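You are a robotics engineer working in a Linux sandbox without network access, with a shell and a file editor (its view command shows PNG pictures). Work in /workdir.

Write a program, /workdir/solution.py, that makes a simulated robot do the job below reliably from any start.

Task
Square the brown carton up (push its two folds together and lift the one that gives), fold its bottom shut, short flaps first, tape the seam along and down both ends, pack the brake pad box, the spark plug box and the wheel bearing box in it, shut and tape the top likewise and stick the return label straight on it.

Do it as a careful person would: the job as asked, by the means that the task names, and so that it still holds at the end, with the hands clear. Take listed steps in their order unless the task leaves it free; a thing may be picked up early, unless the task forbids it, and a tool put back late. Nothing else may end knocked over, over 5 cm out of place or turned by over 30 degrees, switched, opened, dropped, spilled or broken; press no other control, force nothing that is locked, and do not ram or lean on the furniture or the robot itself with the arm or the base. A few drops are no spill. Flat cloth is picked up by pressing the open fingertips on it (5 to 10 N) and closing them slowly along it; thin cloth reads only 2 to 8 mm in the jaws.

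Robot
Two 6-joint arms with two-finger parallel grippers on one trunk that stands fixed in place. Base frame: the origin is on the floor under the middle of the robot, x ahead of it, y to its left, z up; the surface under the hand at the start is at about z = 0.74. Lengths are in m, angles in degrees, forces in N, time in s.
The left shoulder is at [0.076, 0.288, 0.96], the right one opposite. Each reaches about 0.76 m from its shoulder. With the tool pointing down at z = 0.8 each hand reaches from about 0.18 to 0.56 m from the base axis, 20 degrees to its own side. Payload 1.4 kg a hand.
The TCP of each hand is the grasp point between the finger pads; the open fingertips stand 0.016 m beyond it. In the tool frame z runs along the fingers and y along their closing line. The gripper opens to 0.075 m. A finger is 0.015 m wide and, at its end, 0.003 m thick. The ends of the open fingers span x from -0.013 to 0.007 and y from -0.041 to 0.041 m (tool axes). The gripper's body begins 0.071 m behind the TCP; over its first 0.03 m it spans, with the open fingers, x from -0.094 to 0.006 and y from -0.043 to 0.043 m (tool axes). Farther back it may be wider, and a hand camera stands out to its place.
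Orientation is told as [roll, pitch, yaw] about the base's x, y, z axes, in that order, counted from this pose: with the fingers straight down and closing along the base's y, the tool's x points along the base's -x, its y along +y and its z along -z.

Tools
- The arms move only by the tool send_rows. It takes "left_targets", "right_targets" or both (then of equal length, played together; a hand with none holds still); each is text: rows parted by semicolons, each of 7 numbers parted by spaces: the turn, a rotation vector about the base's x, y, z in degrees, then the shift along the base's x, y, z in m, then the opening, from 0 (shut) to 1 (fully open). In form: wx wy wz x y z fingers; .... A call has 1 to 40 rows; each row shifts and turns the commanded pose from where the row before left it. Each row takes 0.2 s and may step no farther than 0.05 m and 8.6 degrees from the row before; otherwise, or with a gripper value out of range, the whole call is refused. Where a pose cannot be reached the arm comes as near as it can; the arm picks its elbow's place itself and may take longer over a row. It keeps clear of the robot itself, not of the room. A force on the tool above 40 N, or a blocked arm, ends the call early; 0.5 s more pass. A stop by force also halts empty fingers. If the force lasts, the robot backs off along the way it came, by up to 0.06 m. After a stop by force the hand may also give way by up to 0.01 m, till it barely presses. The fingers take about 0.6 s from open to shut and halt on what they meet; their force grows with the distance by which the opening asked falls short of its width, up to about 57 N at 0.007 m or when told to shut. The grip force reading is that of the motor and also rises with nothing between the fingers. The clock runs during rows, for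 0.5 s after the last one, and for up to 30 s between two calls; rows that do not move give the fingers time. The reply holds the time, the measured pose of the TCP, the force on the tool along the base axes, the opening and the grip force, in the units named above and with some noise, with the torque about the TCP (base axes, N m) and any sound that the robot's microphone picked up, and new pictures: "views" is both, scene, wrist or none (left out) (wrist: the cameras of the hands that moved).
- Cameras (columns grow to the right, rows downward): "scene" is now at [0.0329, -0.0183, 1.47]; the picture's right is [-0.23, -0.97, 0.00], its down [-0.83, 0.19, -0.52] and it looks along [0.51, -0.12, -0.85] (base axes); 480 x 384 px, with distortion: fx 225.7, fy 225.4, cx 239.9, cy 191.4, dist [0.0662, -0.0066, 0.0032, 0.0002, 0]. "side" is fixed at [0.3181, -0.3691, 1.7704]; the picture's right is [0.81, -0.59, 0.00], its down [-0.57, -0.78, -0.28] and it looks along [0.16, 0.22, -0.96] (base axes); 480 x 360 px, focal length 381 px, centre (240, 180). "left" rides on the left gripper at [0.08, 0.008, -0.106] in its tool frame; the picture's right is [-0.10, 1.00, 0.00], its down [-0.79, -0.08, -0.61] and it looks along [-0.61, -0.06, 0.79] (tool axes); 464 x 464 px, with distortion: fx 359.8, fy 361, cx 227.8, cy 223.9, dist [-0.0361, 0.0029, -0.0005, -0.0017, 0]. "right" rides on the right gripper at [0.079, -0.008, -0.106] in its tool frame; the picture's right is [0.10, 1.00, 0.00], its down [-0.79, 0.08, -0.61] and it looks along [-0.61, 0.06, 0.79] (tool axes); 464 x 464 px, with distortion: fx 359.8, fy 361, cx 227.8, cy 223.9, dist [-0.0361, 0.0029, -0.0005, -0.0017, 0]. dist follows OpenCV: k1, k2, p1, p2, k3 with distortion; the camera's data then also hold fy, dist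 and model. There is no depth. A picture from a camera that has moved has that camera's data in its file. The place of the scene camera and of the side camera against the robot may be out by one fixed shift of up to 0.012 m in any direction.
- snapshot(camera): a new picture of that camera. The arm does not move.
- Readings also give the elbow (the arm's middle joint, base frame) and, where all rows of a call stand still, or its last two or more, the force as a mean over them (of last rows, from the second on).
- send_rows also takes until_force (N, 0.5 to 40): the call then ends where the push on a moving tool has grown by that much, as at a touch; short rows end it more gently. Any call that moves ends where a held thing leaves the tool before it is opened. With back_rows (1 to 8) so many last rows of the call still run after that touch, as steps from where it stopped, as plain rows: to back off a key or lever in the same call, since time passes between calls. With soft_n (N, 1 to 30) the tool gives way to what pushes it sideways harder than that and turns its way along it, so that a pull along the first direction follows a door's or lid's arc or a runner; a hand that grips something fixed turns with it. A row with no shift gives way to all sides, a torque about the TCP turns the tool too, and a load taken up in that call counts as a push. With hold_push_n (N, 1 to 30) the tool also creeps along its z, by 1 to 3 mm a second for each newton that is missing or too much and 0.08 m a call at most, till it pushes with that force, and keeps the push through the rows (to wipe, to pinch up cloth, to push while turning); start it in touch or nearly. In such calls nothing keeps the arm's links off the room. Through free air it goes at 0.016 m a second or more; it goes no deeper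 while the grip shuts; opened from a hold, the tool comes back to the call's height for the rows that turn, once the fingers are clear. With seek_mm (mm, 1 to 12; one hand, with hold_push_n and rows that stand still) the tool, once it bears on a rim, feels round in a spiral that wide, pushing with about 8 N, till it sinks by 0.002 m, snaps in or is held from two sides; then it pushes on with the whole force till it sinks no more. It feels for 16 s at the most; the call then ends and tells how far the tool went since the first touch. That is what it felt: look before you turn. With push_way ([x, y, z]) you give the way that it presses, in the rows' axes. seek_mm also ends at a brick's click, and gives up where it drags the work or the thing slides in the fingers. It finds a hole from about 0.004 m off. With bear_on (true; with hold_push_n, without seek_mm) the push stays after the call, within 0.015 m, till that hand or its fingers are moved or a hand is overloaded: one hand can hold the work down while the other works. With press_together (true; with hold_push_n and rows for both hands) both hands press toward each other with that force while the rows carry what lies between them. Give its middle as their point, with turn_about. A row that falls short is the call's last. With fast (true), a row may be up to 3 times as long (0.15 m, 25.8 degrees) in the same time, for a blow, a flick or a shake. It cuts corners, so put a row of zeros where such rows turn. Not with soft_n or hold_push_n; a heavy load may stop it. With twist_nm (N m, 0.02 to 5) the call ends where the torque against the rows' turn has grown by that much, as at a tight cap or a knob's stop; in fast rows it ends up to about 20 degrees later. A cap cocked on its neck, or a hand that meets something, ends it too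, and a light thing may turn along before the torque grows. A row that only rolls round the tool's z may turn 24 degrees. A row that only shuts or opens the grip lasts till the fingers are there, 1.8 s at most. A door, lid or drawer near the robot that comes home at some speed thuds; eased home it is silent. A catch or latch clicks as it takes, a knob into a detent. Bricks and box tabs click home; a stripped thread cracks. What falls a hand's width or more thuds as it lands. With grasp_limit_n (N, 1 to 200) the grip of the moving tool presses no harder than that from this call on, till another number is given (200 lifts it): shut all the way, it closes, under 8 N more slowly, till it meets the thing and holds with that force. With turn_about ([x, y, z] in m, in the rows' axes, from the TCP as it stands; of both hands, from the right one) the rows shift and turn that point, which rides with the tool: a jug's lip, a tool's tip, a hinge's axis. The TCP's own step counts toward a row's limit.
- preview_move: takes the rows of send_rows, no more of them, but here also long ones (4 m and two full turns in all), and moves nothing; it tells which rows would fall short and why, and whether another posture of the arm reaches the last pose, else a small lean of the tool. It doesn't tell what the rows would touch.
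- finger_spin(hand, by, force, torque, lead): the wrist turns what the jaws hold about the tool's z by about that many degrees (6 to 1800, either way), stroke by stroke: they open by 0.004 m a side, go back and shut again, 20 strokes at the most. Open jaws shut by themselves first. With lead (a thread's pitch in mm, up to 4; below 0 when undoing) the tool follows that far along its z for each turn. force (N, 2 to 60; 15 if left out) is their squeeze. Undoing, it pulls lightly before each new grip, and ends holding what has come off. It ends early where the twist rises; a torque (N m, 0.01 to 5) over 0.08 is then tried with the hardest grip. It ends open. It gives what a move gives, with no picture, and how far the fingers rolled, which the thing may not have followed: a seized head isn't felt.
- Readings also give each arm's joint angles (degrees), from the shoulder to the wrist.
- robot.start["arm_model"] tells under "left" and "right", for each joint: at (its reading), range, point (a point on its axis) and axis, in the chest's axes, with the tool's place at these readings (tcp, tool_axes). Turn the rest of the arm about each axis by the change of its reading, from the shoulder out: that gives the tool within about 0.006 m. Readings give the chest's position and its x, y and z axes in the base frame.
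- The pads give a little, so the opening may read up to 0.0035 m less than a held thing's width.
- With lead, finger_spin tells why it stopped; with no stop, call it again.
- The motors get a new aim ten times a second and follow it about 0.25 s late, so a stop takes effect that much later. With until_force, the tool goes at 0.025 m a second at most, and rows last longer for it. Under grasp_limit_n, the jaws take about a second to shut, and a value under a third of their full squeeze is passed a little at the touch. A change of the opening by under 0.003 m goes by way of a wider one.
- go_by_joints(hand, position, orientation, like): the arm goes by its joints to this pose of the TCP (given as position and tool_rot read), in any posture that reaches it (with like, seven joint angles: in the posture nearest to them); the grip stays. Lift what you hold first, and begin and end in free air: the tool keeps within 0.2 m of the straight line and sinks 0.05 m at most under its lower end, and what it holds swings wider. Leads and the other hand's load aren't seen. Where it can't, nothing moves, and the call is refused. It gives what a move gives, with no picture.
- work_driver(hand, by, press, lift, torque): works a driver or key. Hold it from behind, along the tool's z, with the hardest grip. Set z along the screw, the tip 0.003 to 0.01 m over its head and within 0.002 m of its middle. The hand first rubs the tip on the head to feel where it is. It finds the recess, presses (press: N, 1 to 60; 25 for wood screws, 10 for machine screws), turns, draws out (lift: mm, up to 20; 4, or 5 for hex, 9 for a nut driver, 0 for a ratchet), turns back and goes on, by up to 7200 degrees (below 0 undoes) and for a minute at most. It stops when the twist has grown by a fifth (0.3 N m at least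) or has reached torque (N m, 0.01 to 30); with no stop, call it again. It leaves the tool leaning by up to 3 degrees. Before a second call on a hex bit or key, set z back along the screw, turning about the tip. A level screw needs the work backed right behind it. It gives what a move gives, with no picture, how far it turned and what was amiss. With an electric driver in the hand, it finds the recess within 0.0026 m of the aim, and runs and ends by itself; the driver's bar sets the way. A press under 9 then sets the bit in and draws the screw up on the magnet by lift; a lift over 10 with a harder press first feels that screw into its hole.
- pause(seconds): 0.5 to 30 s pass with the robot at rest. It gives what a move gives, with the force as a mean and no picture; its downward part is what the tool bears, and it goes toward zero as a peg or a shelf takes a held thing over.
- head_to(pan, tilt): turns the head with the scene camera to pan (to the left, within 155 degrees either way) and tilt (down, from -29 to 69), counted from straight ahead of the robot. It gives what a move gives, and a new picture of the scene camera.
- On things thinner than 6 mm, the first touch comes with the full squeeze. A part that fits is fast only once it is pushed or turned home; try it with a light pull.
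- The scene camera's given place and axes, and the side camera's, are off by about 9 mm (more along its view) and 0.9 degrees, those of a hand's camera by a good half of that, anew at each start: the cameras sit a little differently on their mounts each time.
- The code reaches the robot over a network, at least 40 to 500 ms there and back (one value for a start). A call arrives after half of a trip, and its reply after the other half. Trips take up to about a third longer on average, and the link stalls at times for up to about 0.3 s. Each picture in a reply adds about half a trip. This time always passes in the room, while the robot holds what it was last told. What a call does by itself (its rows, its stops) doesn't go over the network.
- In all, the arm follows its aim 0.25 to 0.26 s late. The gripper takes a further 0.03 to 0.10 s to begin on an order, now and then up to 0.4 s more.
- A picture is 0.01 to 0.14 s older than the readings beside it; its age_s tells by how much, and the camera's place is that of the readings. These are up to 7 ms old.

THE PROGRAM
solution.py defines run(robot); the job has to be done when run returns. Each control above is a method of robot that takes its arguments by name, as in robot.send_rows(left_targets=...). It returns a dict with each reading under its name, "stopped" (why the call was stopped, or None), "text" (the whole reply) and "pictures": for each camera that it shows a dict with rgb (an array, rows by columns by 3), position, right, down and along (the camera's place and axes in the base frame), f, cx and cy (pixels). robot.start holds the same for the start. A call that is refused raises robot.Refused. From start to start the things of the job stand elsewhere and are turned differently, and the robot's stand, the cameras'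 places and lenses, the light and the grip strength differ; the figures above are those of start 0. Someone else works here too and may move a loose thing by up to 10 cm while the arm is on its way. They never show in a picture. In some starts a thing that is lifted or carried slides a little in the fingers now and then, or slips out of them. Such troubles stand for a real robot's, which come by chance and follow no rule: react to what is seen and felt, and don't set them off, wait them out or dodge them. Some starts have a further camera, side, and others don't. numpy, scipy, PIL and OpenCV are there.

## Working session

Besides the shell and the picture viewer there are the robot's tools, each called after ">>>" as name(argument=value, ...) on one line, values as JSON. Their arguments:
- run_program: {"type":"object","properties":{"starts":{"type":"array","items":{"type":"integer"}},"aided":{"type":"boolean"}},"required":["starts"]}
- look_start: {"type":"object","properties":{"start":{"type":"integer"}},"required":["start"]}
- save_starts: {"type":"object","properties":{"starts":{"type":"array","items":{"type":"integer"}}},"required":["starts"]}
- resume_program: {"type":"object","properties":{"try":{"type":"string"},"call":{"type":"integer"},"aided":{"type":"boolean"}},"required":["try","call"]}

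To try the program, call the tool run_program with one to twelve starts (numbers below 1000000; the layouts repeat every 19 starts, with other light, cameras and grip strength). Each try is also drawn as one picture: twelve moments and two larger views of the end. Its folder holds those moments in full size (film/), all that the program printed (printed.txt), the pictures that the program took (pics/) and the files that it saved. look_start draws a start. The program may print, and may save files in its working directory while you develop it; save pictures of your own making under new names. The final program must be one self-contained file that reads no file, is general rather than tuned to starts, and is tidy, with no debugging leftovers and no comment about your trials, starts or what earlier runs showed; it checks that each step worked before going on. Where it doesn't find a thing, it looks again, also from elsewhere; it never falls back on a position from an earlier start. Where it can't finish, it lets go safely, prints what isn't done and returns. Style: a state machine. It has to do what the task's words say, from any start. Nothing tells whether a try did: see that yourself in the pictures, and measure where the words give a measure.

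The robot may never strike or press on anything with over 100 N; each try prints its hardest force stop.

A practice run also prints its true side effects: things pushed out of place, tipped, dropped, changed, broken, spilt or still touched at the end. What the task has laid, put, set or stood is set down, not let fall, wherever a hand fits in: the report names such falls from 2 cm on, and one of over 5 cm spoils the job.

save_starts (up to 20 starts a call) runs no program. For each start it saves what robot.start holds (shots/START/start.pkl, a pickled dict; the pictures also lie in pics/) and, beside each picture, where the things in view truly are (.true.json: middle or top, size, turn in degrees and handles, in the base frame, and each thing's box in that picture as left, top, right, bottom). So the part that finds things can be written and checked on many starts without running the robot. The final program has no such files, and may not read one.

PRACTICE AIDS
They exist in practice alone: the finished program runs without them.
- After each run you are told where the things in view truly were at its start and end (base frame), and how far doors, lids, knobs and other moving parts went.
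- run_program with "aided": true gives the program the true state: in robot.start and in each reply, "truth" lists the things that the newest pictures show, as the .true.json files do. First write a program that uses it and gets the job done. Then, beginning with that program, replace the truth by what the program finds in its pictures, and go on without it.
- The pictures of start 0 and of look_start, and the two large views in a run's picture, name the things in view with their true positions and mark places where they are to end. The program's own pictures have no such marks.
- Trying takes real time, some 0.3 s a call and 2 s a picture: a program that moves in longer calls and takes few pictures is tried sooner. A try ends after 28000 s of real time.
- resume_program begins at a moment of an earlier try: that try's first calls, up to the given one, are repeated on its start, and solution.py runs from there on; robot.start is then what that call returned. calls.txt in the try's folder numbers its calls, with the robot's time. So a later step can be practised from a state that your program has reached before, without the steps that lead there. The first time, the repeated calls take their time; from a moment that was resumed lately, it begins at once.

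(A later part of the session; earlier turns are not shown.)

>>> run_program(starts=[76,80,82,83,84,85,86,89,90,92,93,94], aided=true)

```text
start 76: the program ran to its end; ended at 1670 s after 720 calls; force stops 0; side effects: none; picture: runs/108_start76/film.png
truly, at the start (base frame, m): brown carton middle [0.495, -0.277, 0.742], turned -108.0 degrees; brake pad box middle [0.385, -0.037, 0.757], turned -60.0 degrees; brown carton inside top [0.453, -0.263, 0.828], turned -108.0 degrees; spark plug box middle [0.503, 0.131, 0.753], turned -38.0 degrees; wheel bearing box middle [0.38, 0.076, 0.752], turned 166.0 degrees; return label middle [0.585, -0.01, 0.815], turned -90.0 degrees; brown carton front bottom flap middle [0.406, -0.248, 0.742], turned to 0.0 degrees (shut 90.0, open 0.0); brown carton left bottom flap middle [0.421, -0.215, 0.749], turned to 0.0 degrees (shut 90.0, open 0.0); brown carton back bottom flap middle [0.353, -0.409, 0.752], turned to 0.0 degrees (shut 90.0, open 0.0); brown carton left wall middle [0.506, -0.244, 0.749], turned to 2.0 degrees (shut 90.0, open 0.0); brown carton back wall middle [0.442, -0.438, 0.752], turned to 178.0 degrees (shut 90.0, open 0.0); brown carton left top flap middle [0.591, -0.272, 0.749], turned to 0.0 degrees (shut 90.0, open 0.0); brown carton front top flap middle [0.584, -0.307, 0.742], turned to 0.0 degrees (shut 90.0, open 0.0); brown carton back top flap middle [0.531, -0.468, 0.752], turned to 0.0 degrees (shut 90.0, open 0.0); label feeder middle [0.611, -0.01, 0.777], turned -90.0 degrees
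truly, at the end (base frame, m): brown carton middle [0.491, -0.128, 0.792], turned -54.0 degrees; brake pad box middle [0.432, -0.242, 0.764], turned -54.0 degrees; spark plug box middle [0.495, -0.2, 0.76], turned -51.0 degrees; wheel bearing box middle [0.444, -0.239, 0.793], turned 127.0 degrees; return label middle [0.46, -0.16, 0.845], turned -141.0 degrees; brown carton back wall middle [0.355, -0.236, 0.792], turned to 92.3 degrees (shut 90.0, open 0.0); red tape gun middle [0.477, -0.695, 0.769], turned 10.0 degrees; brown carton back top flap middle [0.39, -0.21, 0.843], turned to 89.9 degrees (shut 90.0, open 0.0)
truly, parts that move: brown carton front bottom flap turns from 90 (shut) to 0 (open) degrees: 0 at the start, -1.4 to 90.6 on the way, 90 at the end; brown carton left bottom flap turns from 90 (shut) to 0 (open) degrees: 0 at the start, 0 to 170.9 on the way, 89.7 at the end; brown carton back bottom flap turns from 90 (shut) to 0 (open) degrees: 0 at the start, -12.4 to 90.4 on the way, 90 at the end; brown carton left wall turns from 90 (shut) to 0 (open) degrees: 2 at the start, 2 to 135 on the way, 87.7 at the end; brown carton back wall turns from 90 (shut) to 0 (open) degrees: 178 at the start, 45 to 178 on the way, 92.3 at the end; brown carton left top flap turns from 90 (shut) to 0 (open) degrees: 0 at the start, 0 to 172 on the way, 94.2 at the end; brown carton front top flap turns from 90 (shut) to 0 (open) degrees: 0 at the start, -11.4 to 90.3 on the way, 90.3 at the end; brown carton back top flap turns from 90 (shut) to 0 (open) degrees: 0 at the start, -0.7 to 90.3 on the way, 89.9 at the end
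The brake box is seen neither in the carton nor on the table.
Trouble in fold_long: a long flap does not go down ['step:2362', 'fold_long:1897', 'fold:1891'].
The label lies 3 degrees off the seam.

start 80: the program ran to its end; ended at 1121 s after 529 calls; force stops 0; side effects: none; picture: runs/108_start80/film.png
truly, at the start (base frame, m): brown carton middle [0.366, -0.155, 0.742], turned -63.0 degrees; brake pad box middle [0.253, 0.168, 0.757], turned 168.0 degrees; brown carton inside top [0.327, -0.175, 0.828], turned -63.0 degrees; spark plug box middle [0.25, 0.041, 0.753], turned 7.0 degrees; wheel bearing box middle [0.393, 0.299, 0.752], turned -56.0 degrees; return label middle [0.388, 0.151, 0.815], turned -119.0 degrees; label feeder middle [0.411, 0.138, 0.777], turned -119.0 degrees; brown carton left wall middle [0.35, -0.123, 0.749], turned to 2.0 degrees (shut 90.0, open 0.0); brown carton left bottom flap middle [0.27, -0.164, 0.749], turned to 0.0 degrees (shut 90.0, open 0.0); brown carton front bottom flap middle [0.283, -0.197, 0.742], turned to 0.0 degrees (shut 90.0, open 0.0); brown carton left top flap middle [0.43, -0.082, 0.749], turned to 0.0 degrees (shut 90.0, open 0.0); brown carton front top flap middle [0.45, -0.112, 0.742], turned to 0.0 degrees (shut 90.0, open 0.0); brown carton back wall middle [0.444, -0.306, 0.752], turned to 178.0 degrees (shut 90.0, open 0.0); brown carton back bottom flap middle [0.36, -0.349, 0.752], turned to 0.0 degrees (shut 90.0, open 0.0); brown carton back top flap middle [0.527, -0.263, 0.752], turned to 0.0 degrees (shut 90.0, open 0.0); leaflet middle [0.765, -0.241, 0.873], turned -91.0 degrees
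truly, at the end (base frame, m): brown carton middle [0.492, -0.158, 0.792], turned -89.0 degrees; brake pad box middle [0.375, -0.216, 0.764], turned -91.0 degrees; brown carton inside top [0.405, -0.158, 0.748], turned -89.0 degrees; spark plug box middle [0.454, -0.217, 0.76], turned -90.0 degrees; wheel bearing box middle [0.388, -0.216, 0.793], turned -90.0 degrees; return label middle [0.388, 0.151, 0.815], turned -119.0 degrees; red tape gun middle [0.375, -0.659, 0.769], turned 36.0 degrees; brown carton right top flap middle [0.407, -0.283, 0.882], turned to -0.0 degrees (shut 90.0, open 0.0); brown carton right wall middle [0.406, -0.283, 0.792], turned to 88.4 degrees (shut 90.0, open 0.0); brown carton back top flap middle [0.341, -0.164, 0.88], turned to 30.7 degrees (shut 90.0, open 0.0)
truly, parts that move: brown carton left wall turns from 90 (shut) to 0 (open) degrees: 2 at the start, 2 to 135 on the way, 88.4 at the end; brown carton left bottom flap turns from 90 (shut) to 0 (open) degrees: 0 at the start, 0 to 167.2 on the way, 89.7 at the end; brown carton front bottom flap turns from 90 (shut) to 0 (open) degrees: 0 at the start, -0.5 to 90.4 on the way, 90 at the end; brown carton left top flap turns from 90 (shut) to 0 (open) degrees: 0 at the start, 0 to 5.7 on the way, 1.4 at the end; brown carton front top flap turns from 90 (shut) to 0 (open) degrees: 0 at the start, -19.6 to 8.1 on the way, -0.6 at the end; brown carton back wall turns from 90 (shut) to 0 (open) degrees: 178 at the start, 45 to 178 on the way, 91.6 at the end; brown carton back bottom flap turns from 90 (shut) to 0 (open) degrees: 0 at the start, -19.8 to 90.3 on the way, 90 at the end; brown carton back top flap turns from 90 (shut) to 0 (open) degrees: 0 at the start,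 -0.1 to 58.2 on the way, 30.7 at the end
Trouble in pack: a move was cut short: stopped in row 7 (left hand): the held thing left the tool; the command

start 82: the program ran to its end; ended at 1303 s after 637 calls; force stops 0; side effects: none; picture: runs/108_start82/film.png
truly, at the start (base frame, m): brown carton middle [0.46, -0.11, 0.742], turned -90.0 degrees; brake pad box middle [0.331, 0.242, 0.757], turned -91.0 degrees; brown carton inside top [0.415, -0.11, 0.828], turned -90.0 degrees; spark plug box middle [0.457, 0.072, 0.753], turned 173.0 degrees; wheel bearing box middle [0.469, 0.172, 0.752], turned 96.0 degrees; return label middle [0.585, 0.14, 0.815], turned -90.0 degrees; brown carton front bottom flap middle [0.366, -0.11, 0.742], turned to 0.0 degrees (shut 90.0, open 0.0); brown carton left bottom flap middle [0.37, -0.075, 0.749], turned to 0.0 degrees (shut 90.0, open 0.0); brown carton back bottom flap middle [0.366, -0.28, 0.752], turned to 0.0 degrees (shut 90.0, open 0.0); brown carton left wall middle [0.46, -0.075, 0.749], turned to 2.0 degrees (shut 90.0, open 0.0); brown carton back wall middle [0.46, -0.28, 0.752], turned to 178.0 degrees (shut 90.0, open 0.0); label feeder middle [0.611, 0.14, 0.777], turned -90.0 degrees; brown carton left top flap middle [0.55, -0.075, 0.749], turned to 0.0 degrees (shut 90.0, open 0.0); brown carton front top flap middle [0.554, -0.11, 0.742], turned to 0.0 degrees (shut 90.0, open 0.0); brown carton back top flap middle [0.554, -0.28, 0.752], turned to 0.0 degrees (shut 90.0, open 0.0)
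truly, at the end (base frame, m): brake pad box middle [0.421, -0.247, 0.764], turned -54.0 degrees; spark plug box middle [0.478, -0.198, 0.76], turned 126.0 degrees; wheel bearing box middle [0.429, -0.238, 0.793], turned 36.0 degrees; return label middle [0.451, -0.168, 0.845], turned -143.0 degrees; red tape gun middle [0.481, -0.535, 0.769], turned 10.0 degrees; brown carton back wall middle [0.342, -0.24, 0.792], turned to 90.4 degrees (shut 90.0, open 0.0); brown carton back top flap middle [0.376, -0.215, 0.843], turned to 89.9 degrees (shut 90.0, open 0.0)
truly, parts that move: brown carton front bottom flap turns from 90 (shut) to 0 (open) degrees: 0 at the start, -1.5 to 90.6 on the way, 90 at the end; brown carton left bottom flap turns from 90 (shut) to 0 (open) degrees: 0 at the start, 0 to 172 on the way, 89.7 at the end; brown carton back bottom flap turns from 90 (shut) to 0 (open) degrees: 0 at the start, -12.9 to 90.5 on the way, 90 at the end; brown carton left wall turns from 90 (shut) to 0 (open) degrees: 2 at the start, 2 to 135 on the way, 89.6 at the end; brown carton back wall turns from 90 (shut) to 0 (open) degrees: 178 at the start, 45 to 178 on the way, 90.4 at the end; brown carton left top flap turns from 90 (shut) to 0 (open) degrees: 0 at the start, 0 to 172 on the way, 93.8 at the end; brown carton front top flap turns from 90 (shut) to 0 (open) degrees: 0 at the start, -11.9 to 90.3 on the way, 90.2 at the end; brown carton back top flap turns from 90 (shut) to 0 (open) degrees: 0 at the start, -1.1 to 90.6 on the way, 89.9 at the end
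The brake box is seen neither in the carton nor on the table.
The label lies 0 degrees off the seam.

start 83: the program ran to its end; ended at 1149 s after 518 calls; force stops 0; side effects: none; picture: runs/108_start83/film.png
truly, at the start (base frame, m): brown carton middle [0.422, -0.237, 0.742], turned -1.0 degrees; brake pad box middle [0.333, 0.076, 0.757], turned -159.0 degrees; brown carton inside top [0.421, -0.282, 0.828], turned -1.0 degrees; spark plug box middle [0.406, -0.046, 0.753], turned -172.0 degrees; wheel bearing box middle [0.523, 0.172, 0.752], turned -165.0 degrees; return label middle [0.578, -0.012, 0.815], turned -103.0 degrees; brown carton left wall middle [0.387, -0.236, 0.749], turned to 2.0 degrees (shut 90.0, open 0.0); brown carton left bottom flap middle [0.385, -0.326, 0.749], turned to 0.0 degrees (shut 90.0, open 0.0); brown carton left top flap middle [0.389, -0.146, 0.749], turned to 0.0 degrees (shut 90.0, open 0.0); brown carton front bottom flap middle [0.42, -0.331, 0.742], turned to 0.0 degrees (shut 90.0, open 0.0); brown carton front top flap middle [0.424, -0.143, 0.742], turned to 0.0 degrees (shut 90.0, open 0.0); brown carton back wall middle [0.592, -0.241, 0.752], turned to 178.0 degrees (shut 90.0, open 0.0); brown carton back bottom flap middle [0.59, -0.335, 0.752], turned to 0.0 degrees (shut 90.0, open 0.0); brown carton back top flap middle [0.594, -0.147, 0.752], turned to 0.0 degrees (shut 90.0, open 0.0); label feeder middle [0.603, -0.018, 0.777], turned -103.0 degrees; red tape gun middle [0.484, -0.561, 0.769], turned -15.0 degrees
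truly, at the end (base frame, m): brown carton middle [0.448, -0.174, 0.792], turned -91.0 degrees; brake pad box middle [0.336, -0.229, 0.764], turned 90.0 degrees; brown carton inside top [0.361, -0.172, 0.748], turned -91.0 degrees; spark plug box middle [0.413, -0.228, 0.76], turned 89.0 degrees; wheel bearing box middle [0.349, -0.232, 0.793], turned 179.0 degrees; return label middle [0.578, -0.012, 0.815], turned -103.0 degrees; red tape gun middle [0.347, -0.658, 0.769], turned 35.0 degrees; brown carton right top flap middle [0.359, -0.298, 0.882], turned to -0.0 degrees (shut 90.0, open 0.0); brown carton right wall middle [0.358, -0.298, 0.792], turned to 87.7 degrees (shut 90.0, open 0.0); brown carton back top flap middle [0.277, -0.177, 0.886], turned to 4.2 degrees (shut 90.0, open 0.0); brown carton right bottom flap middle [0.358, -0.254, 0.745], turned to 89.7 degrees (shut 90.0, open 0.0); brown carton back wall middle [0.274, -0.177, 0.792], turned to 92.3 degrees (shut 90.0, open 0.0)
truly, parts that move: brown carton left wall turns from 90 (shut) to 0 (open) degrees: 2 at the start, 2 to 135 on the way, 87.7 at the end; brown carton left bottom flap turns from 90 (shut) to 0 (open) degrees: 0 at the start, 0 to 172 on the way, 89.8 at the end; brown carton left top flap turns from 90 (shut) to 0 (open) degrees: 0 at the start, 0 to 5.8 on the way, 1.3 at the end; brown carton front bottom flap turns from 90 (shut) to 0 (open) degrees: 0 at the start, -1.5 to 90.6 on the way, 90 at the end; brown carton front top flap turns from 90 (shut) to 0 (open) degrees: 0 at the start, -16.2 to 8.1 on the way, 0.2 at the end; brown carton back wall turns from 90 (shut) to 0 (open) degrees: 178 at the start, 45 to 178 on the way, 92.3 at the end; brown carton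 back bottom flap turns from 90 (shut) to 0 (open) degrees: 0 at the start, -16.8 to 90.4 on the way, 90 at the end; brown carton back top flap turns from 90 (shut) to 0 (open) degrees: 0 at the start, -0.2 to 13 on the way, 4.2 at the end

start 84: the program ran to its end; ended at 649 s after 302 calls; force stops 0; side effects: none; picture: runs/108_start84/film.png
truly, at the start (base frame, m): brown carton middle [0.458, -0.1, 0.742], turned -86.0 degrees; brake pad box middle [0.36, 0.302, 0.757], turned 61.0 degrees; brown carton inside top [0.414, -0.104, 0.828], turned -86.0 degrees; spark plug box middle [0.486, 0.095, 0.753], turned 81.0 degrees; wheel bearing box middle [0.501, 0.352, 0.752], turned -76.0 degrees; return label middle [0.609, 0.167, 0.815], turned -84.0 degrees; brown carton left bottom flap middle [0.366, -0.072, 0.749], turned to 0.0 degrees (shut 90.0, open 0.0); brown carton front bottom flap middle [0.365, -0.107, 0.742], turned to 0.0 degrees (shut 90.0, open 0.0); brown carton left wall middle [0.456, -0.065, 0.749], turned to 2.0 degrees (shut 90.0, open 0.0); brown carton back bottom flap middle [0.377, -0.277, 0.752], turned to 0.0 degrees (shut 90.0, open 0.0); brown carton left top flap middle [0.545, -0.059, 0.749], turned to 0.0 degrees (shut 90.0, open 0.0); brown carton front top flap middle [0.552, -0.093, 0.742], turned to 0.0 degrees (shut 90.0, open 0.0); brown carton back wall middle [0.471, -0.27, 0.752], turned to 178.0 degrees (shut 90.0, open 0.0); label feeder middle [0.635, 0.17, 0.777], turned -84.0 degrees; brown carton back top flap middle [0.564, -0.263, 0.752], turned to 0.0 degrees (shut 90.0, open 0.0)
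truly, at the end (base frame, m): brown carton middle [0.329, -0.262, 0.876], turned -55.0 degrees; brake pad box middle [0.36, 0.302, 0.757], turned 61.0 degrees; brown carton inside top [0.4, -0.212, 0.921], turned -55.0 degrees; spark plug box middle [0.452, 0.141, 0.753], turned 81.0 degrees; wheel bearing box middle [0.501, 0.352, 0.752], turned -76.0 degrees; return label middle [0.609, 0.167, 0.815], turned -84.0 degrees; brown carton front bottom flap middle [0.358, -0.242, 0.953], turned to 53.5 degrees (shut 90.0, open 0.0); brown carton front top flap middle [0.33, -0.261, 0.783], turned to 0.8 degrees (shut 90.0, open 0.0); brown carton right bottom flap middle [0.449, -0.278, 0.921], turned to 93.6 degrees (shut 90.0, open 0.0)
truly, parts that move: brown carton left bottom flap turns from 90 (shut) to 0 (open) degrees: 0 at the start, 0 to 172 on the way, 92.6 at the end; brown carton front bottom flap turns from 90 (shut) to 0 (open) degrees: 0 at the start, -1.5 to 90.6 on the way, 53.5 at the end; brown carton left wall turns from 90 (shut) to 0 (open) degrees: 2 at the start, 2 to 135 on the way, 87.7 at the end; brown carton back bottom flap turns from 90 (shut) to 0 (open) degrees: 0 at the start, -14.1 to 90.4 on the way, 52.9 at the end; brown carton left top flap turns from 90 (shut) to 0 (open) degrees: 0 at the start, 0 to 0 on the way, 0 at the end; brown carton front top flap turns from 90 (shut) to 0 (open) degrees: 0 at the start, -3 to 3.3 on the way, 0.8 at the end; brown carton back wall turns from 90 (shut) to 0 (open) degrees: 178 at the start, 45 to 178 on the way, 92.3 at the end; brown carton back top flap turns from 90 (shut) to 0 (open) degrees: 0 at the start, -1.6 to 3.6 on the way, 0.5 at the end
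Trouble in fold_long: a long flap does not go down ['step:2362', 'fold_long:1897', 'fold:1891'].
Trouble in take_gun: a move was cut short: stopped in row 24 (left hand): the arm was blocked (hand on somethi
Trouble in tape: a move was cut short: stopped in row 1 (right hand): the held thing left the tool; the comman
Trouble in recover: the tape gun is not seen ['seek:1436', 'gun:1190', 'best_match:1018'].
Trouble in recover: the tape gun is not seen ['seek:1436', 'gun:1190', 'best_match:1018'].
Trouble in recover: the tape gun is not seen ['seek:1436', 'gun:1190', 'best_match:1018'].
Trouble in recover: the tape gun is not seen ['seek:1436', 'gun:1190', 'best_match:1018'].
Trouble in recover: the tape gun is not seen ['seek:1436', 'gun:1190', 'best_match:1018'].
Trouble in recover: the tape gun is not seen ['seek:1436', 'gun:1190', 'best_match:1018'].
Trouble in recover: the tape gun is not seen ['seek:1436', 'gun:1190', 'best_match:1018'].

start 85: the program ran to its end; ended at 2179 s after 1115 calls; force stops 0; side effects: none; picture: runs/108_start85/film.png
truly, at the start (base frame, m): brown carton middle [0.381, -0.05, 0.742], turned -73.0 degrees; brake pad box middle [0.359, 0.217, 0.757], turned 103.0 degrees; brown carton inside top [0.339, -0.063, 0.828], turned -73.0 degrees; spark plug box middle [0.482, 0.168, 0.753], turned -20.0 degrees; wheel bearing box middle [0.496, 0.33, 0.752], turned 87.0 degrees; return label middle [0.624, 0.158, 0.815], turned -75.0 degrees; brown carton left bottom flap middle [0.285, -0.042, 0.749], turned to 0.0 degrees (shut 90.0, open 0.0); brown carton front bottom flap middle [0.291, -0.077, 0.742], turned to 0.0 degrees (shut 90.0, open 0.0); brown carton left wall middle [0.371, -0.016, 0.749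], turned to 2.0 degrees (shut 90.0, open 0.0); brown carton back bottom flap middle [0.341, -0.24, 0.752], turned to 0.0 degrees (shut 90.0, open 0.0); brown carton left top flap middle [0.457, 0.01, 0.749], turned to 0.0 degrees (shut 90.0, open 0.0); brown carton back wall middle [0.431, -0.212, 0.752], turned to 178.0 degrees (shut 90.0, open 0.0); brown carton front top flap middle [0.471, -0.022, 0.742], turned to 0.0 degrees (shut 90.0, open 0.0); label feeder middle [0.649, 0.165, 0.777], turned -75.0 degrees; brown carton back top flap middle [0.52, -0.185, 0.752], turned to 0.0 degrees (shut 90.0, open 0.0)
truly, at the end (base frame, m): brown carton middle [0.495, -0.138, 0.792], turned -56.0 degrees; brake pad box middle [0.431, -0.248, 0.764], turned 123.0 degrees; brown carton inside top [0.423, -0.186, 0.748], turned -56.0 degrees; spark plug box middle [0.491, -0.201, 0.76], turned -54.0 degrees; wheel bearing box middle [0.44, -0.241, 0.793], turned -55.0 degrees; return label middle [0.624, 0.158, 0.815], turned -75.0 degrees; red tape gun middle [0.394, -0.664, 0.769], turned 38.0 degrees; brown carton back top flap middle [0.381, -0.217, 0.869], turned to 52.5 degrees (shut 90.0, open 0.0); brown carton back wall middle [0.352, -0.236, 0.792], turned to 90.8 degrees (shut 90.0, open 0.0); brown carton right top flap middle [0.467, -0.253, 0.841], turned to 88.0 degrees (shut 90.0, open 0.0)
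truly, parts that move: brown carton left bottom flap turns from 90 (shut) to 0 (open) degrees: 0 at the start, 0 to 172 on the way, 89.7 at the end; brown carton front bottom flap turns from 90 (shut) to 0 (open) degrees: 0 at the start, -1.5 to 90.5 on the way, 90 at the end; brown carton left wall turns from 90 (shut) to 0 (open) degrees: 2 at the start, 2 to 135 on the way, 89.2 at the end; brown carton back bottom flap turns from 90 (shut) to 0 (open) degrees: 0 at the start, -13 to 90.5 on the way, 90 at the end; brown carton left top flap turns from 90 (shut) to 0 (open) degrees: 0 at the start, 0 to 172 on the way, 93.3 at the end; brown carton back wall turns from 90 (shut) to 0 (open) degrees: 178 at the start, 45 to 178 on the way, 90.8 at the end; brown carton front top flap turns from 90 (shut) to 0 (open) degrees: 0 at the start, -13.3 to 90.3 on the way, 53.4 at the end; brown carton back top flap turns from 90 (shut) to 0 (open) degrees: 0 at the start, -0.1 to 90.3 on the way, 52.5 at the end
Trouble in tape: no tape comes off the roll ['step:2362', 'tape:2063', 'roll_on_wall:2047'].
Trouble in tape: no tape comes off the roll ['step:2362', 'tape:2063', 'roll_on_wall:2047'].
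Trouble in tape: no tape comes off the roll ['step:2362', 'tape:2063', 'roll_on_wall:2047'].
Trouble in tape: no tape comes off the roll ['step:2362', 'tape:2063', 'roll_on_wall:2047'].
Trouble in tape: no tape comes off the roll ['step:2362', 'tape:2063', 'roll_on_wall:2047'].
Trouble in tape: no tape comes off the roll ['step:2362', 'tape:2063', 'roll_on_wall:2047'].
Trouble in tape: no tape comes off the roll ['step:2362', 'tape:2063', 'roll_on_wall:2047'].
Trouble in tape: no tape comes off the roll ['step:2362', 'tape:2063', 'roll_on_wall:2047'].
Trouble in tape: no tape comes off the roll ['step:2362', 'tape:2063', 'roll_on_wall:2047'].
Trouble in tape: no tape comes off the roll ['step:2362', 'tape:2063', 'roll_on_wall:2047'].
Trouble in tape: no tape comes off the roll ['step:2362', 'tape:2063', 'roll_on_wall:2047'].
Trouble in tape: no tape comes off the roll ['step:2362', 'tape:2063', 'roll_on_wall:2047'].

start 86: the program ran to its end; ended at 1688 s after 704 calls; force stops 0; side effects: none; picture: runs/108_start86/film.png
truly, at the start (base frame, m): brown carton middle [0.519, -0.22, 0.742], turned -111.0 degrees; brake pad box middle [0.341, -0.048, 0.757], turned -113.0 degrees; brown carton inside top [0.477, -0.204, 0.828], turned -111.0 degrees; spark plug box middle [0.401, 0.084, 0.753], turned -110.0 degrees; wheel bearing box middle [0.496, 0.215, 0.752], turned 98.0 degrees; return label middle [0.646, 0.079, 0.815], turned -70.0 degrees; brown carton front bottom flap middle [0.431, -0.186, 0.742], turned to 0.0 degrees (shut 90.0, open 0.0); brown carton left bottom flap middle [0.447, -0.155, 0.749], turned to 0.0 degrees (shut 90.0, open 0.0); brown carton back bottom flap middle [0.371, -0.345, 0.752], turned to 0.0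 degrees (shut 90.0, open 0.0); brown carton left wall middle [0.531, -0.187, 0.749], turned to 2.0 degrees (shut 90.0, open 0.0); brown carton back wall middle [0.458, -0.379, 0.752], turned to 178.0 degrees (shut 90.0, open 0.0); brown carton left top flap middle [0.615, -0.219, 0.749], turned to 0.0 degrees (shut 90.0, open 0.0); brown carton front top flap middle [0.606, -0.253, 0.742], turned to 0.0 degrees (shut 90.0, open 0.0); brown carton back top flap middle [0.546, -0.412, 0.752], turned to 0.0 degrees (shut 90.0, open 0.0)
truly, at the end (base frame, m): brake pad box middle [0.424, -0.249, 0.764], turned -54.0 degrees; brown carton inside top [0.408, -0.19, 0.748], turned -54.0 degrees; spark plug box middle [0.485, -0.209, 0.76], turned -51.0 degrees; wheel bearing box middle [0.432, -0.246, 0.793], turned 126.0 degrees; return label middle [0.446, -0.17, 0.845], turned -143.0 degrees; brown carton back wall middle [0.341, -0.246, 0.792], turned to 92.3 degrees (shut 90.0, open 0.0); brown carton back top flap middle [0.376, -0.22, 0.843], turned to 89.8 degrees (shut 90.0, open 0.0)
truly, parts that move: brown carton front bottom flap turns from 90 (shut) to 0 (open) degrees: 0 at the start, -0.2 to 90.5 on the way, 90 at the end; brown carton left bottom flap turns from 90 (shut) to 0 (open) degrees: 0 at the start, 0 to 172 on the way, 89.7 at the end; brown carton back bottom flap turns from 90 (shut) to 0 (open) degrees: 0 at the start, -12.9 to 90.5 on the way, 90 at the end; brown carton left wall turns from 90 (shut) to 0 (open) degrees: 2 at the start, 2 to 135 on the way, 87.7 at the end; brown carton back wall turns from 90 (shut) to 0 (open) degrees: 178 at the start, 45 to 178 on the way, 92.3 at the end; brown carton left top flap turns from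 90 (shut) to 0 (open) degrees: 0 at the start, 0 to 172 on the way, 93.6 at the end; brown carton front top flap turns from 90 (shut) to 0 (open) degrees: 0 at the start, -14.5 to 90.3 on the way, 90.2 at the end; brown carton back top flap turns from 90 (shut) to 0 (open) degrees: 0 at the start, -0.4 to 90.7 on the way, 89.8 at the end
Trouble in fold_long: a long flap does not go down ['step:2362', 'fold_long:1897', 'fold:1891'].
Trouble in fold_long: a long flap does not go down ['step:2362', 'fold_long:1897', 'fold:1891'].
The label lies -0 degrees off the seam.

start 89: the program ran to its end; ended at 1487 s after 767 calls; force stops 0; side effects: none; picture: runs/108_start89/film.png
truly, at the start (base frame, m): brown carton middle [0.474, -0.173, 0.742], turned -99.0 degrees; brake pad box middle [0.399, 0.035, 0.757], turned -98.0 degrees; brown carton inside top [0.429, -0.166, 0.828], turned -99.0 degrees; spark plug box middle [0.55, 0.027, 0.753], turned 85.0 degrees; wheel bearing box middle [0.519, 0.185, 0.752], turned 89.0 degrees; return label middle [0.656, 0.124, 0.815], turned -106.0 degrees; brown carton front bottom flap middle [0.381, -0.159, 0.742], turned to 0.0 degrees (shut 90.0, open 0.0); brown carton back bottom flap middle [0.355, -0.327, 0.752], turned to 0.0 degrees (shut 90.0, open 0.0); brown carton left bottom flap middle [0.39, -0.125, 0.749], turned to 0.0 degrees (shut 90.0, open 0.0); brown carton left wall middle [0.479, -0.138, 0.749], turned to 2.0 degrees (shut 90.0, open 0.0); brown carton back wall middle [0.448, -0.341, 0.752], turned to 178.0 degrees (shut 90.0, open 0.0); brown carton front top flap middle [0.566, -0.187, 0.742], turned to 0.0 degrees (shut 90.0, open 0.0); brown carton left top flap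 middle [0.568, -0.152, 0.749], turned to 0.0 degrees (shut 90.0, open 0.0); brown carton back top flap middle [0.54, -0.355, 0.752], turned to 0.0 degrees (shut 90.0, open 0.0); red tape gun middle [0.507, -0.579, 0.769], turned 11.0 degrees
truly, at the end (base frame, m): brake pad box middle [0.465, -0.23, 0.764], turned -48.0 degrees; brown carton inside top [0.453, -0.169, 0.748], turned -50.0 degrees; spark plug box middle [0.526, -0.185, 0.76], turned 134.0 degrees; wheel bearing box middle [0.476, -0.23, 0.793], turned 131.0 degrees; return label middle [0.488, -0.146, 0.845], turned -139.0 degrees; red tape gun middle [0.495, -0.577, 0.769], turned 12.0 degrees
truly, parts that move: brown carton front bottom flap turns from 90 (shut) to 0 (open) degrees: 0 at the start, -0.7 to 90.5 on the way, 90 at the end; brown carton back bottom flap turns from 90 (shut) to 0 (open) degrees: 0 at the start, -12.9 to 90.4 on the way, 90 at the end; brown carton left bottom flap turns from 90 (shut) to 0 (open) degrees: 0 at the start, 0 to 172 on the way, 89.7 at the end; brown carton left wall turns from 90 (shut) to 0 (open) degrees: 2 at the start, 2 to 135 on the way, 89 at the end; brown carton back wall turns from 90 (shut) to 0 (open) degrees: 178 at the start, 45 to 178 on the way, 91 at the end; brown carton front top flap turns from 90 (shut) to 0 (open) degrees: 0 at the start, -12.5 to 90.3 on the way, 90.2 at the end; brown carton left top flap turns from 90 (shut) to 0 (open) degrees: 0 at the start, 0 to 172 on the way, 93.3 at the end; brown carton back top flap turns from 90 (shut) to 0 (open) degrees: 0 at the start, 0 to 90.3 on the way, 89.9 at the end
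Trouble in take_gun: a move was cut short: stopped in row 4 (right hand): the held thing left the tool; the co
Trouble in recover: a move was cut short: stopped in row 1 (right hand): the held thing left the tool; the com
The brake box is seen neither in the carton nor on the table.
The tape on the top is not seen all along the seam and down both ends.
The label lies -1 degrees off the seam.

start 90: the program ran to its end; ended at 1238 s after 633 calls; force stops 0; side effects: none; picture: runs/108_start90/film.png
truly, at the start (base frame, m): brown carton middle [0.46, -0.06, 0.742], turned -90.0 degrees; brake pad box middle [0.321, 0.267, 0.757], turned -93.0 degrees; brown carton inside top [0.415, -0.06, 0.828], turned -90.0 degrees; spark plug box middle [0.365, 0.119, 0.753], turned -65.0 degrees; wheel bearing box middle [0.545, 0.323, 0.752], turned 61.0 degrees; return label middle [0.585, 0.19, 0.815], turned -90.0 degrees; brown carton left bottom flap middle [0.37, -0.025, 0.749], turned to 0.0 degrees (shut 90.0, open 0.0); brown carton front bottom flap middle [0.366, -0.06, 0.742], turned to 0.0 degrees (shut 90.0, open 0.0); brown carton left wall middle [0.46, -0.025, 0.749], turned to 2.0 degrees (shut 90.0, open 0.0); brown carton back bottom flap middle [0.366, -0.23, 0.752], turned to 0.0 degrees (shut 90.0, open 0.0); brown carton back wall middle [0.46, -0.23, 0.752], turned to 178.0 degrees (shut 90.0, open 0.0); label feeder middle [0.611, 0.19, 0.777], turned -90.0 degrees; brown carton left top flap middle [0.55, -0.025, 0.749], turned to 0.0 degrees (shut 90.0, open 0.0); brown carton front top flap middle [0.554, -0.06, 0.742], turned to 0.0 degrees (shut 90.0, open 0.0); brown carton back top flap middle [0.554, -0.23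, 0.752], turned to 0.0 degrees (shut 90.0, open 0.0)
truly, at the end (base frame, m): brake pad box middle [0.404, -0.245, 0.764], turned -52.0 degrees; brown carton inside top [0.402, -0.185, 0.748], turned -56.0 degrees; wheel bearing box middle [0.421, -0.247, 0.793], turned 34.0 degrees; return label middle [0.441, -0.169, 0.845], turned -145.0 degrees; brown carton back wall middle [0.333, -0.239, 0.792], turned to 92.3 degrees (shut 90.0, open 0.0); red tape gun middle [0.48, -0.483, 0.769], turned 11.0 degrees; brown carton back top flap middle [0.369, -0.215, 0.843], turned to 89.9 degrees (shut 90.0, open 0.0)
truly, parts that move: brown carton left bottom flap turns from 90 (shut) to 0 (open) degrees: 0 at the start, -0.4 to 172 on the way, 89.7 at the end; brown carton front bottom flap turns from 90 (shut) to 0 (open) degrees: 0 at the start, -1.5 to 90.6 on the way, 90 at the end; brown carton left wall turns from 90 (shut) to 0 (open) degrees: 2 at the start, 2 to 135 on the way, 87.7 at the end; brown carton back bottom flap turns from 90 (shut) to 0 (open) degrees: 0 at the start, -13.9 to 90.3 on the way, 90 at the end; brown carton back wall turns from 90 (shut) to 0 (open) degrees: 178 at the start, 45 to 178 on the way, 92.3 at the end; brown carton left top flap turns from 90 (shut) to 0 (open) degrees: 0 at the start, 0 to 172 on the way, 92.9 at the end; brown carton front top flap turns from 90 (shut) to 0 (open) degrees: 0 at the start, -12.6 to 90.3 on the way, 90.2 at the end; brown carton back top flap turns from 90 (shut) to 0 (open) degrees: 0 at the start, -0.2 to 90.6 on the way, 89.9 at the end
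The brake box is seen neither in the carton nor on the table.
Trouble in fold_long: a long flap does not go down ['step:2362', 'fold_long:1897', 'fold:1891'].
The label lies 1 degrees off the seam.

start 92: the program ran to its end; ended at 1542 s after 710 calls; force stops 2, the hardest at 44 N; side effects: none; picture: runs/108_start92/film.png
truly, at the start (base frame, m): brown carton middle [0.299, -0.129, 0.742], turned -89.0 degrees; brake pad box middle [0.262, 0.127, 0.757], turned -100.0 degrees; brown carton inside top [0.254, -0.13, 0.828], turned -89.0 degrees; spark plug box middle [0.351, 0.101, 0.753], turned -76.0 degrees; wheel bearing box middle [0.299, 0.265, 0.752], turned 106.0 degrees; return label middle [0.392, 0.258, 0.815], turned -91.0 degrees; label feeder middle [0.418, 0.257, 0.777], turned -91.0 degrees; brown carton left wall middle [0.298, -0.094, 0.749], turned to 2.0 degrees (shut 90.0, open 0.0); brown carton left top flap middle [0.388, -0.092, 0.749], turned to 0.0 degrees (shut 90.0, open 0.0); brown carton front top flap middle [0.392, -0.127, 0.742], turned to 0.0 degrees (shut 90.0, open 0.0); brown carton left bottom flap middle [0.208, -0.096, 0.749], turned to 0.0 degrees (shut 90.0, open 0.0); brown carton front bottom flap middle [0.205, -0.131, 0.742], turned to 0.0 degrees (shut 90.0, open 0.0); brown carton back wall middle [0.302, -0.299, 0.752], turned to 178.0 degrees (shut 90.0, open 0.0); brown carton back top flap middle [0.396, -0.297, 0.752], turned to 0.0 degrees (shut 90.0, open 0.0); brown carton back bottom flap middle [0.208, -0.301, 0.752], turned to 0.0 degrees (shut 90.0, open 0.0); leaflet middle [0.687, -0.126, 0.873], turned -100.0 degrees
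truly, at the end (base frame, m): brake pad box middle [0.428, -0.284, 0.764], turned -58.0 degrees; spark plug box middle [0.496, -0.25, 0.76], turned -57.0 degrees; wheel bearing box middle [0.442, -0.285, 0.793], turned 123.0 degrees; return label middle [0.47, -0.227, 0.845], turned -152.0 degrees; brown carton back wall middle [0.356, -0.275, 0.792], turned to 90.4 degrees (shut 90.0, open 0.0); brown carton back top flap middle [0.392, -0.252, 0.843], turned to 89.8 degrees (shut 90.0, open 0.0); red tape gun middle [0.5, -0.527, 0.769], turned 16.0 degrees
truly, parts that move: brown carton left wall turns from 90 (shut) to 0 (open) degrees: 2 at the start, 2 to 135 on the way, 89.6 at the end; brown carton left top flap turns from 90 (shut) to 0 (open) degrees: 0 at the start, 0 to 172 on the way, 93.9 at the end; brown carton front top flap turns from 90 (shut) to 0 (open) degrees: 0 at the start, -15.8 to 90.3 on the way, 90.2 at the end; brown carton left bottom flap turns from 90 (shut) to 0 (open) degrees: 0 at the start, 0 to 172 on the way, 89.7 at the end; brown carton front bottom flap turns from 90 (shut) to 0 (open) degrees: 0 at the start, -1.5 to 90.5 on the way, 90 at the end; brown carton back wall turns from 90 (shut) to 0 (open) degrees: 178 at the start, 45 to 178 on the way, 90.4 at the end; brown carton back top flap turns from 90 (shut) to 0 (open) degrees: 0 at the start, -0.4 to 90.6 on the way, 89.8 at the end; brown carton back bottom flap turns from 90 (shut) to 0 (open) degrees: 0 at the start, -22.5 to 90.5 on the way, 90 at the end
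The brake box is seen neither in the carton nor on the table.
Trouble in take_label: a move was cut short: stopped in row 1 (left hand): the force on the tool passed its li
Trouble in take_label: a move was cut short: stopped in row 1 (left hand): the force on the tool passed its li
Trouble in stick_label: a move was cut short: stopped in row 11 (left hand): the arm was blocked (hand on some
The label lies -5 degrees off the seam.

start 93: the program ran to its end; ended at 1447 s after 685 calls; force stops 0; side effects: none; picture: runs/108_start93/film.png
truly, at the start (base frame, m): brown carton middle [0.488, -0.094, 0.742], turned -66.0 degrees; brake pad box middle [0.383, 0.123, 0.757], turned -165.0 degrees; brown carton inside top [0.447, -0.112, 0.828], turned -66.0 degrees; spark plug box middle [0.53, 0.113, 0.753], turned -162.0 degrees; wheel bearing box middle [0.53, 0.222, 0.752], turned -80.0 degrees; return label middle [0.655, 0.195, 0.815], turned -102.0 degrees; brown carton front bottom flap middle [0.402, -0.133, 0.742], turned to 0.0 degrees (shut 90.0, open 0.0); brown carton left bottom flap middle [0.391, -0.099, 0.749], turned to 0.0 degrees (shut 90.0, open 0.0); brown carton back bottom flap middle [0.472, -0.287, 0.752], turned to 0.0 degrees (shut 90.0, open 0.0); brown carton left wall middle [0.473, -0.062, 0.749], turned to 2.0 degrees (shut 90.0, open 0.0); brown carton back wall middle [0.557, -0.249, 0.752], turned to 178.0 degrees (shut 90.0, open 0.0); brown carton left top flap middle [0.555, -0.025, 0.749], turned to 0.0 degrees (shut 90.0, open 0.0); brown carton front top flap middle [0.573, -0.056, 0.742], turned to 0.0 degrees (shut 90.0, open 0.0); brown carton back top flap middle [0.643, -0.211, 0.752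], turned to 0.0 degrees (shut 90.0, open 0.0); label feeder middle [0.68, 0.189, 0.777], turned -102.0 degrees
truly, at the end (base frame, m): brake pad box middle [0.448, -0.239, 0.764], turned 131.0 degrees; spark plug box middle [0.512, -0.192, 0.76], turned 131.0 degrees; wheel bearing box middle [0.458, -0.23, 0.793], turned -141.0 degrees; return label middle [0.478, -0.159, 0.845], turned -140.0 degrees; brown carton back wall middle [0.38, -0.238, 0.792], turned to 92.3 degrees (shut 90.0, open 0.0)
truly, parts that move: brown carton front bottom flap turns from 90 (shut) to 0 (open) degrees: 0 at the start, -1.4 to 90.6 on the way, 90 at the end; brown carton left bottom flap turns from 90 (shut) to 0 (open) degrees: 0 at the start, 0 to 172 on the way, 89.7 at the end; brown carton back bottom flap turns from 90 (shut) to 0 (open) degrees: 0 at the start, -13.5 to 90.4 on the way, 90 at the end; brown carton left wall turns from 90 (shut) to 0 (open) degrees: 2 at the start, 2 to 135 on the way, 87.7 at the end; brown carton back wall turns from 90 (shut) to 0 (open) degrees: 178 at the start, 45 to 178 on the way, 92.3 at the end; brown carton left top flap turns from 90 (shut) to 0 (open) degrees: 0 at the start, 0 to 172 on the way, 93.6 at the end; brown carton front top flap turns from 90 (shut) to 0 (open) degrees: 0 at the start, -13.2 to 90.3 on the way, 90.2 at the end; brown carton back top flap turns from 90 (shut) to 0 (open) degrees: 0 at the start, -1.5 to 90.7 on the way, 89.9 at the end
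The brake box is seen neither in the carton nor on the table.
The bearing box is seen neither in the carton nor on the table.
Trouble in fold_long: a long flap does not go down ['step:2362', 'fold_long:1897', 'fold:1891'].
Trouble in tape: the tape gun has moved in the hand ['tape:2060', 'check_grasp:1935', 'gun_in_hand:1260'].
Trouble in tape: a move was cut short: stopped in row 9 (right hand): the held thing left the tool; the comman
The label lies -0 degrees off the seam.

start 94: the program ran to its end; ended at 1438 s after 685 calls; force stops 0; side effects: none; picture: runs/108_start94/film.png
truly, at the start (base frame, m): brown carton middle [0.463, -0.12, 0.742], turned -85.0 degrees; brake pad box middle [0.399, 0.042, 0.757], turned 2.0 degrees; brown carton inside top [0.418, -0.124, 0.828], turned -85.0 degrees; spark plug box middle [0.508, 0.119, 0.753], turned -89.0 degrees; wheel bearing box middle [0.5, 0.221, 0.752], turned 119.0 degrees; return label middle [0.592, 0.144, 0.815], turned -93.0 degrees; brown carton left bottom flap middle [0.37, -0.093, 0.749], turned to 0.0 degrees (shut 90.0, open 0.0); brown carton front bottom flap middle [0.369, -0.128, 0.742], turned to 0.0 degrees (shut 90.0, open 0.0); brown carton left wall middle [0.46, -0.085, 0.749], turned to 2.0 degrees (shut 90.0, open 0.0); brown carton back bottom flap middle [0.384, -0.298, 0.752], turned to 0.0 degrees (shut 90.0, open 0.0); brown carton back wall middle [0.477, -0.29, 0.752], turned to 178.0 degrees (shut 90.0, open 0.0); brown carton left top flap middle [0.549, -0.078, 0.749], turned to 0.0 degrees (shut 90.0, open 0.0); brown carton front top flap middle [0.556, -0.112, 0.742], turned to 0.0 degrees (shut 90.0, open 0.0); brown carton back top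 flap middle [0.571, -0.282, 0.752], turned to 0.0 degrees (shut 90.0, open 0.0)
truly, at the end (base frame, m): brake pad box middle [0.444, -0.234, 0.764], turned -54.0 degrees; brown carton inside top [0.434, -0.175, 0.748], turned -55.0 degrees; spark plug box middle [0.509, -0.192, 0.76], turned 127.0 degrees; wheel bearing box middle [0.456, -0.232, 0.793], turned 124.0 degrees; return label middle [0.473, -0.157, 0.845], turned -146.0 degrees
truly, parts that move: brown carton left bottom flap turns from 90 (shut) to 0 (open) degrees: 0 at the start, 0 to 172 on the way, 89.7 at the end; brown carton front bottom flap turns from 90 (shut) to 0 (open) degrees: 0 at the start, -1.5 to 90.5 on the way, 90 at the end; brown carton left wall turns from 90 (shut) to 0 (open) degrees: 2 at the start, 2 to 135 on the way, 87.8 at the end; brown carton back bottom flap turns from 90 (shut) to 0 (open) degrees: 0 at the start, -12.8 to 90.4 on the way, 90 at the end; brown carton back wall turns from 90 (shut) to 0 (open) degrees: 178 at the start, 45 to 178 on the way, 92.2 at the end; brown carton left top flap turns from 90 (shut) to 0 (open) degrees: 0 at the start, 0 to 172 on the way, 93 at the end; brown carton front top flap turns from 90 (shut) to 0 (open) degrees: 0 at the start, -13 to 90.3 on the way, 90.2 at the end; brown carton back top flap turns from 90 (shut) to 0 (open) degrees: 0 at the start, -0.9 to 90.6 on the way, 89.9 at the end
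Trouble in pack: a move was cut short: stopped in row 10 (left hand): the held thing left the tool; the comman
The brake box is seen neither in the carton nor on the table.
The bearing box is seen neither in the carton nor on the table.
Trouble in take_gun: a move was cut short: stopped in row 16 (left hand): the arm was blocked (hand on somethi
Trouble in tape: the tape gun has moved in the hand ['tape:2060', 'check_grasp:1935', 'gun_in_hand:1260'].
The label lies -1 degrees off the seam.
```

```bash
cd /workdir; for s in 80 83; do echo == $s; tail -32 runs/108_start$s/dev.txt | cut -c1-170 | sed 's/np.float64//g;s/array//g'; done; echo == 84; tail -32 runs/108_start84/dev.txt | cut -c1-200 | head -22; grep -h holds runs/108_start*/dev.txt | tr '\n' ' ' | sed 's/   holds//g'
```

```text
== 80
   K 363 [ 363 -116] 97 [1 1 0 2] | true [453 -99] -82 rw 88
## 363 pack
   pack spark [-2.52 -1.27 -0.02  0.64]
   close spark box [(1.0)] -0.003
   K 388 [ 363 -116] 97 [3 1 0 1] | true [453 -99] -82 rw 88
   pack brake [-2.52 -1.27 -0.02  0.65]
   close brake box [(1.0)] -0.003
Trouble in pack: a move was cut short: stopped in row 7 (left hand): the held thing left the tool; the commanded pose is now the measured one ['travel:429', 'follow:2541'
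## 399 recover
   holds spark 11.0
   holds brake 0.0
   holds bearing 0.0
   K 407 [ 363 -116] 97 [3 1 0 1] | true [453 -99] -82 rw 88
## 407 pack
   pack brake [-2.52 -1.27 -0.02  0.65]
   close brake box [(1.0)] -0.003
   K 432 [ 363 -116] 97 [4 1 0 1] | true [453 -99] -82 rw 88
   pack bearing [-2.67 -1.43 -0.18  1.  ]
   close bearing box [(1.0)] -0.004
   K 456 [ 363 -116] 97 [3 1 0 1] | true [453 -99] -82 rw 88
## 456 check_packing
   holds spark 10.8
   holds brake 1.2
   holds bearing 3.6
## 460 pack
   loosen [ 0.331 -0.109  0.774] [0.04 0.   0.  ] -1.137629983048118
   loosen [ 0.322 -0.123  0.774] [0.035 0.02  0.   ] -1.1011770321891354
   loosen [ 0.322 -0.112  0.774] [0.052 0.03  0.   ] -0.9949188202259887
left [ 0.4222 -0.0661  0.8379] [-42.  47.  58.  54. -22. -44.] room 47.0 gap -0.017 22 own -0.017
left [0.17 0.55 1.02] [66. -3. 84. 84. -2. -6.] room 17.0 gap 0.171 52 own 0.171
   clasp [(0.8)] [(([-0.57, -0.28, -0.77]), 0), (([ 0.64, -0.  , -0.77]), 0.65)]
   K 529 [ 400 -164] 90 [ 2  1 32  1] | true [ 492 -158] -89 rw 88 btf 31
== 83
>336 rip >339 rip >342 snap    in hand [ 0.0002 -0.0005 -0.0011 -1.6453  2.017 ] 0.53
## 352 check_tape
   K 354 [ 407 -185] 129 [90 90 90 90] | true [ 333 -242] -52 fbf 90
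   clasp [(0.8)] [(([-0.91, -0.  , -0.42]), 0.65), (([ 0.47, -0.57, -0.68]), 0)]
   K 366 [ 398 -193] 91 [90 90 90 90] | true [ 307 -197] -90 rw 88 fbf 90
   K 367 [ 398 -193] 91 [90 90 90 90] | true [ 307 -197] -90 rw 88 fbf 90
   tape [1. 1. 1.]
## 372 turn_over
   clasp [(0.36), (0.65)] [(([-0.81,  0.55,  0.2 ]), 0), (([0.57, 0.77, 0.28]), 0)]
   K 384 [ 377 -147] 89 [0 0 0 0] | true [ 374 -153] -91 rw 88
   pinch ('left', 3, 30, 0.02, 28) 0.72
   K 397 [ 343 -105] 95 [2 2 1 3] | true [ 425 -100] -86 rw 88
## 397 pack
   clasp [(0.9)] [(([-0.75, -0.  , -0.66]), 0.65), (([ 0.84, -0.  , -0.54]), 0.65)]
   K 409 [371 -84] 90 [ 4  1 -2  4] | true [452 -88] -90 
   pack spark [-2.52 -1.27 -0.02  0.63]
   close spark box [(1.0)] -0.003
   K 434 [371 -84] 90 [ 4  1 -2  4] | true [452 -88] -90 
   pack brake [-2.52 -1.27 -0.02  0.1 ]
   close brake box [(1.0)] -0.008
   K 459 [370 -84] 90 [ 4  1 -2  4] | true [452 -88] -90 
   pack bearing [-2.7  -1.45 -0.2   1.  ]
   close bearing box [(0.98)] -0.006
   K 483 [370 -84] 90 [ 4  1 -2  4] | true [452 -88] -90 
## 483 check_packing
   holds spark 8.7
   holds brake 1.2
   holds bearing 1.9
## 487 pack
   clasp [(1.4)] [(([-0.84, -0.  , -0.54]), 0.65), (([ 0.64, -0.  , -0.77]), 0.65)]
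   K 499 [ 366 -169] 89 [1 2 0 3] | true [ 448 -174] -91 rw 88 rbf 90 bw 92
   loosen [ 0.353 -0.226  0.774] [0.   0.04 0.  ] -1.0977649703390115
== 84
## 97 stand_up
   pinch ('left', 3, 30, 0.02, 18) 0.82
## 108 check_standing
   K 110 [ 393 -118] 83 [  3   1  -4 -11] | true [ 303 -102] -99 rw 79
## 110 fold_short
   K 122 [ 390 -117] 85 [95 96 -3 -5] | true [ 299 -115] -98 rw 88 rbf 94
## 122 fold_long
   clasp [np.float64(1.4)] [(array([-0.91, -0.  , -0.42]), 0.65), (array([ 0.91, -0.  , -0.42]), 0.65)]
   K 134 [ 390 -181] 66 [96 96  2  3] | true [ 304 -153] -116 rw 88 rbf 94
Trouble in fold_long: a long flap does not go down ['step:2362', 'fold_long:1897', 'fold:1891'].
## 154 recover
   K 160 [ 402 -186] 56 [96 95 62  2] | true [ 322 -151] -124 rw 91 rbf 94 fbf 53
## 160 fold_long
   K 182 [ 403 -190] 56 [92 92 62 77] | true [ 326 -153] -125 rw 90 rbf 94 bbf 48 fbf 54
## 182 take_gun
   clasp [np.float64(0.8)] [(array([-0.84, -0.19, -0.51]), 0.65), (array([ 0.47, -0.44, -0.76]), 0)]
Trouble in take_gun: a move was cut short: stopped in row 24 (left hand): the arm was blocked (hand on something outside); the commanded pose is now the measured one ['carry:1601', 'follow:2541', 'fol
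## 189 recover
   K 197 [ 406 -186] 127 [92 92 55 63] | true [ 328 -247] -56 fbf 53 rbf 94 rw 88
## 197 take_gun
   close tape gun [np.float64(0.98)] 0.005
## 207 tape
 spark 3.5  brake 0.6  bearing 3.1  spark 11.0  brake 0.0  bearing 0.0  spark 10.8  brake 1.2  bearing 3.6  spark 10.3  brake 1.4  bearing 8.0  spark 8.7  brake 1.2  bearing 1.9  spark 13.0  brake 4.1  bearing 11.9  spark 12.0  brake 2.5  bearing 10.1  spark 10.5  brake 0.4  bearing 9.3  spark 12.5  brake 1.6  bearing 9.0  spark 6.7  brake 0.6  bearing 6.3  spark 8.5  brake 0.8  bearing 0.0  spark 9.5  brake 0.8  bearing 0.0  spark 9.2  brake 0.7  bearing 1.0 
```

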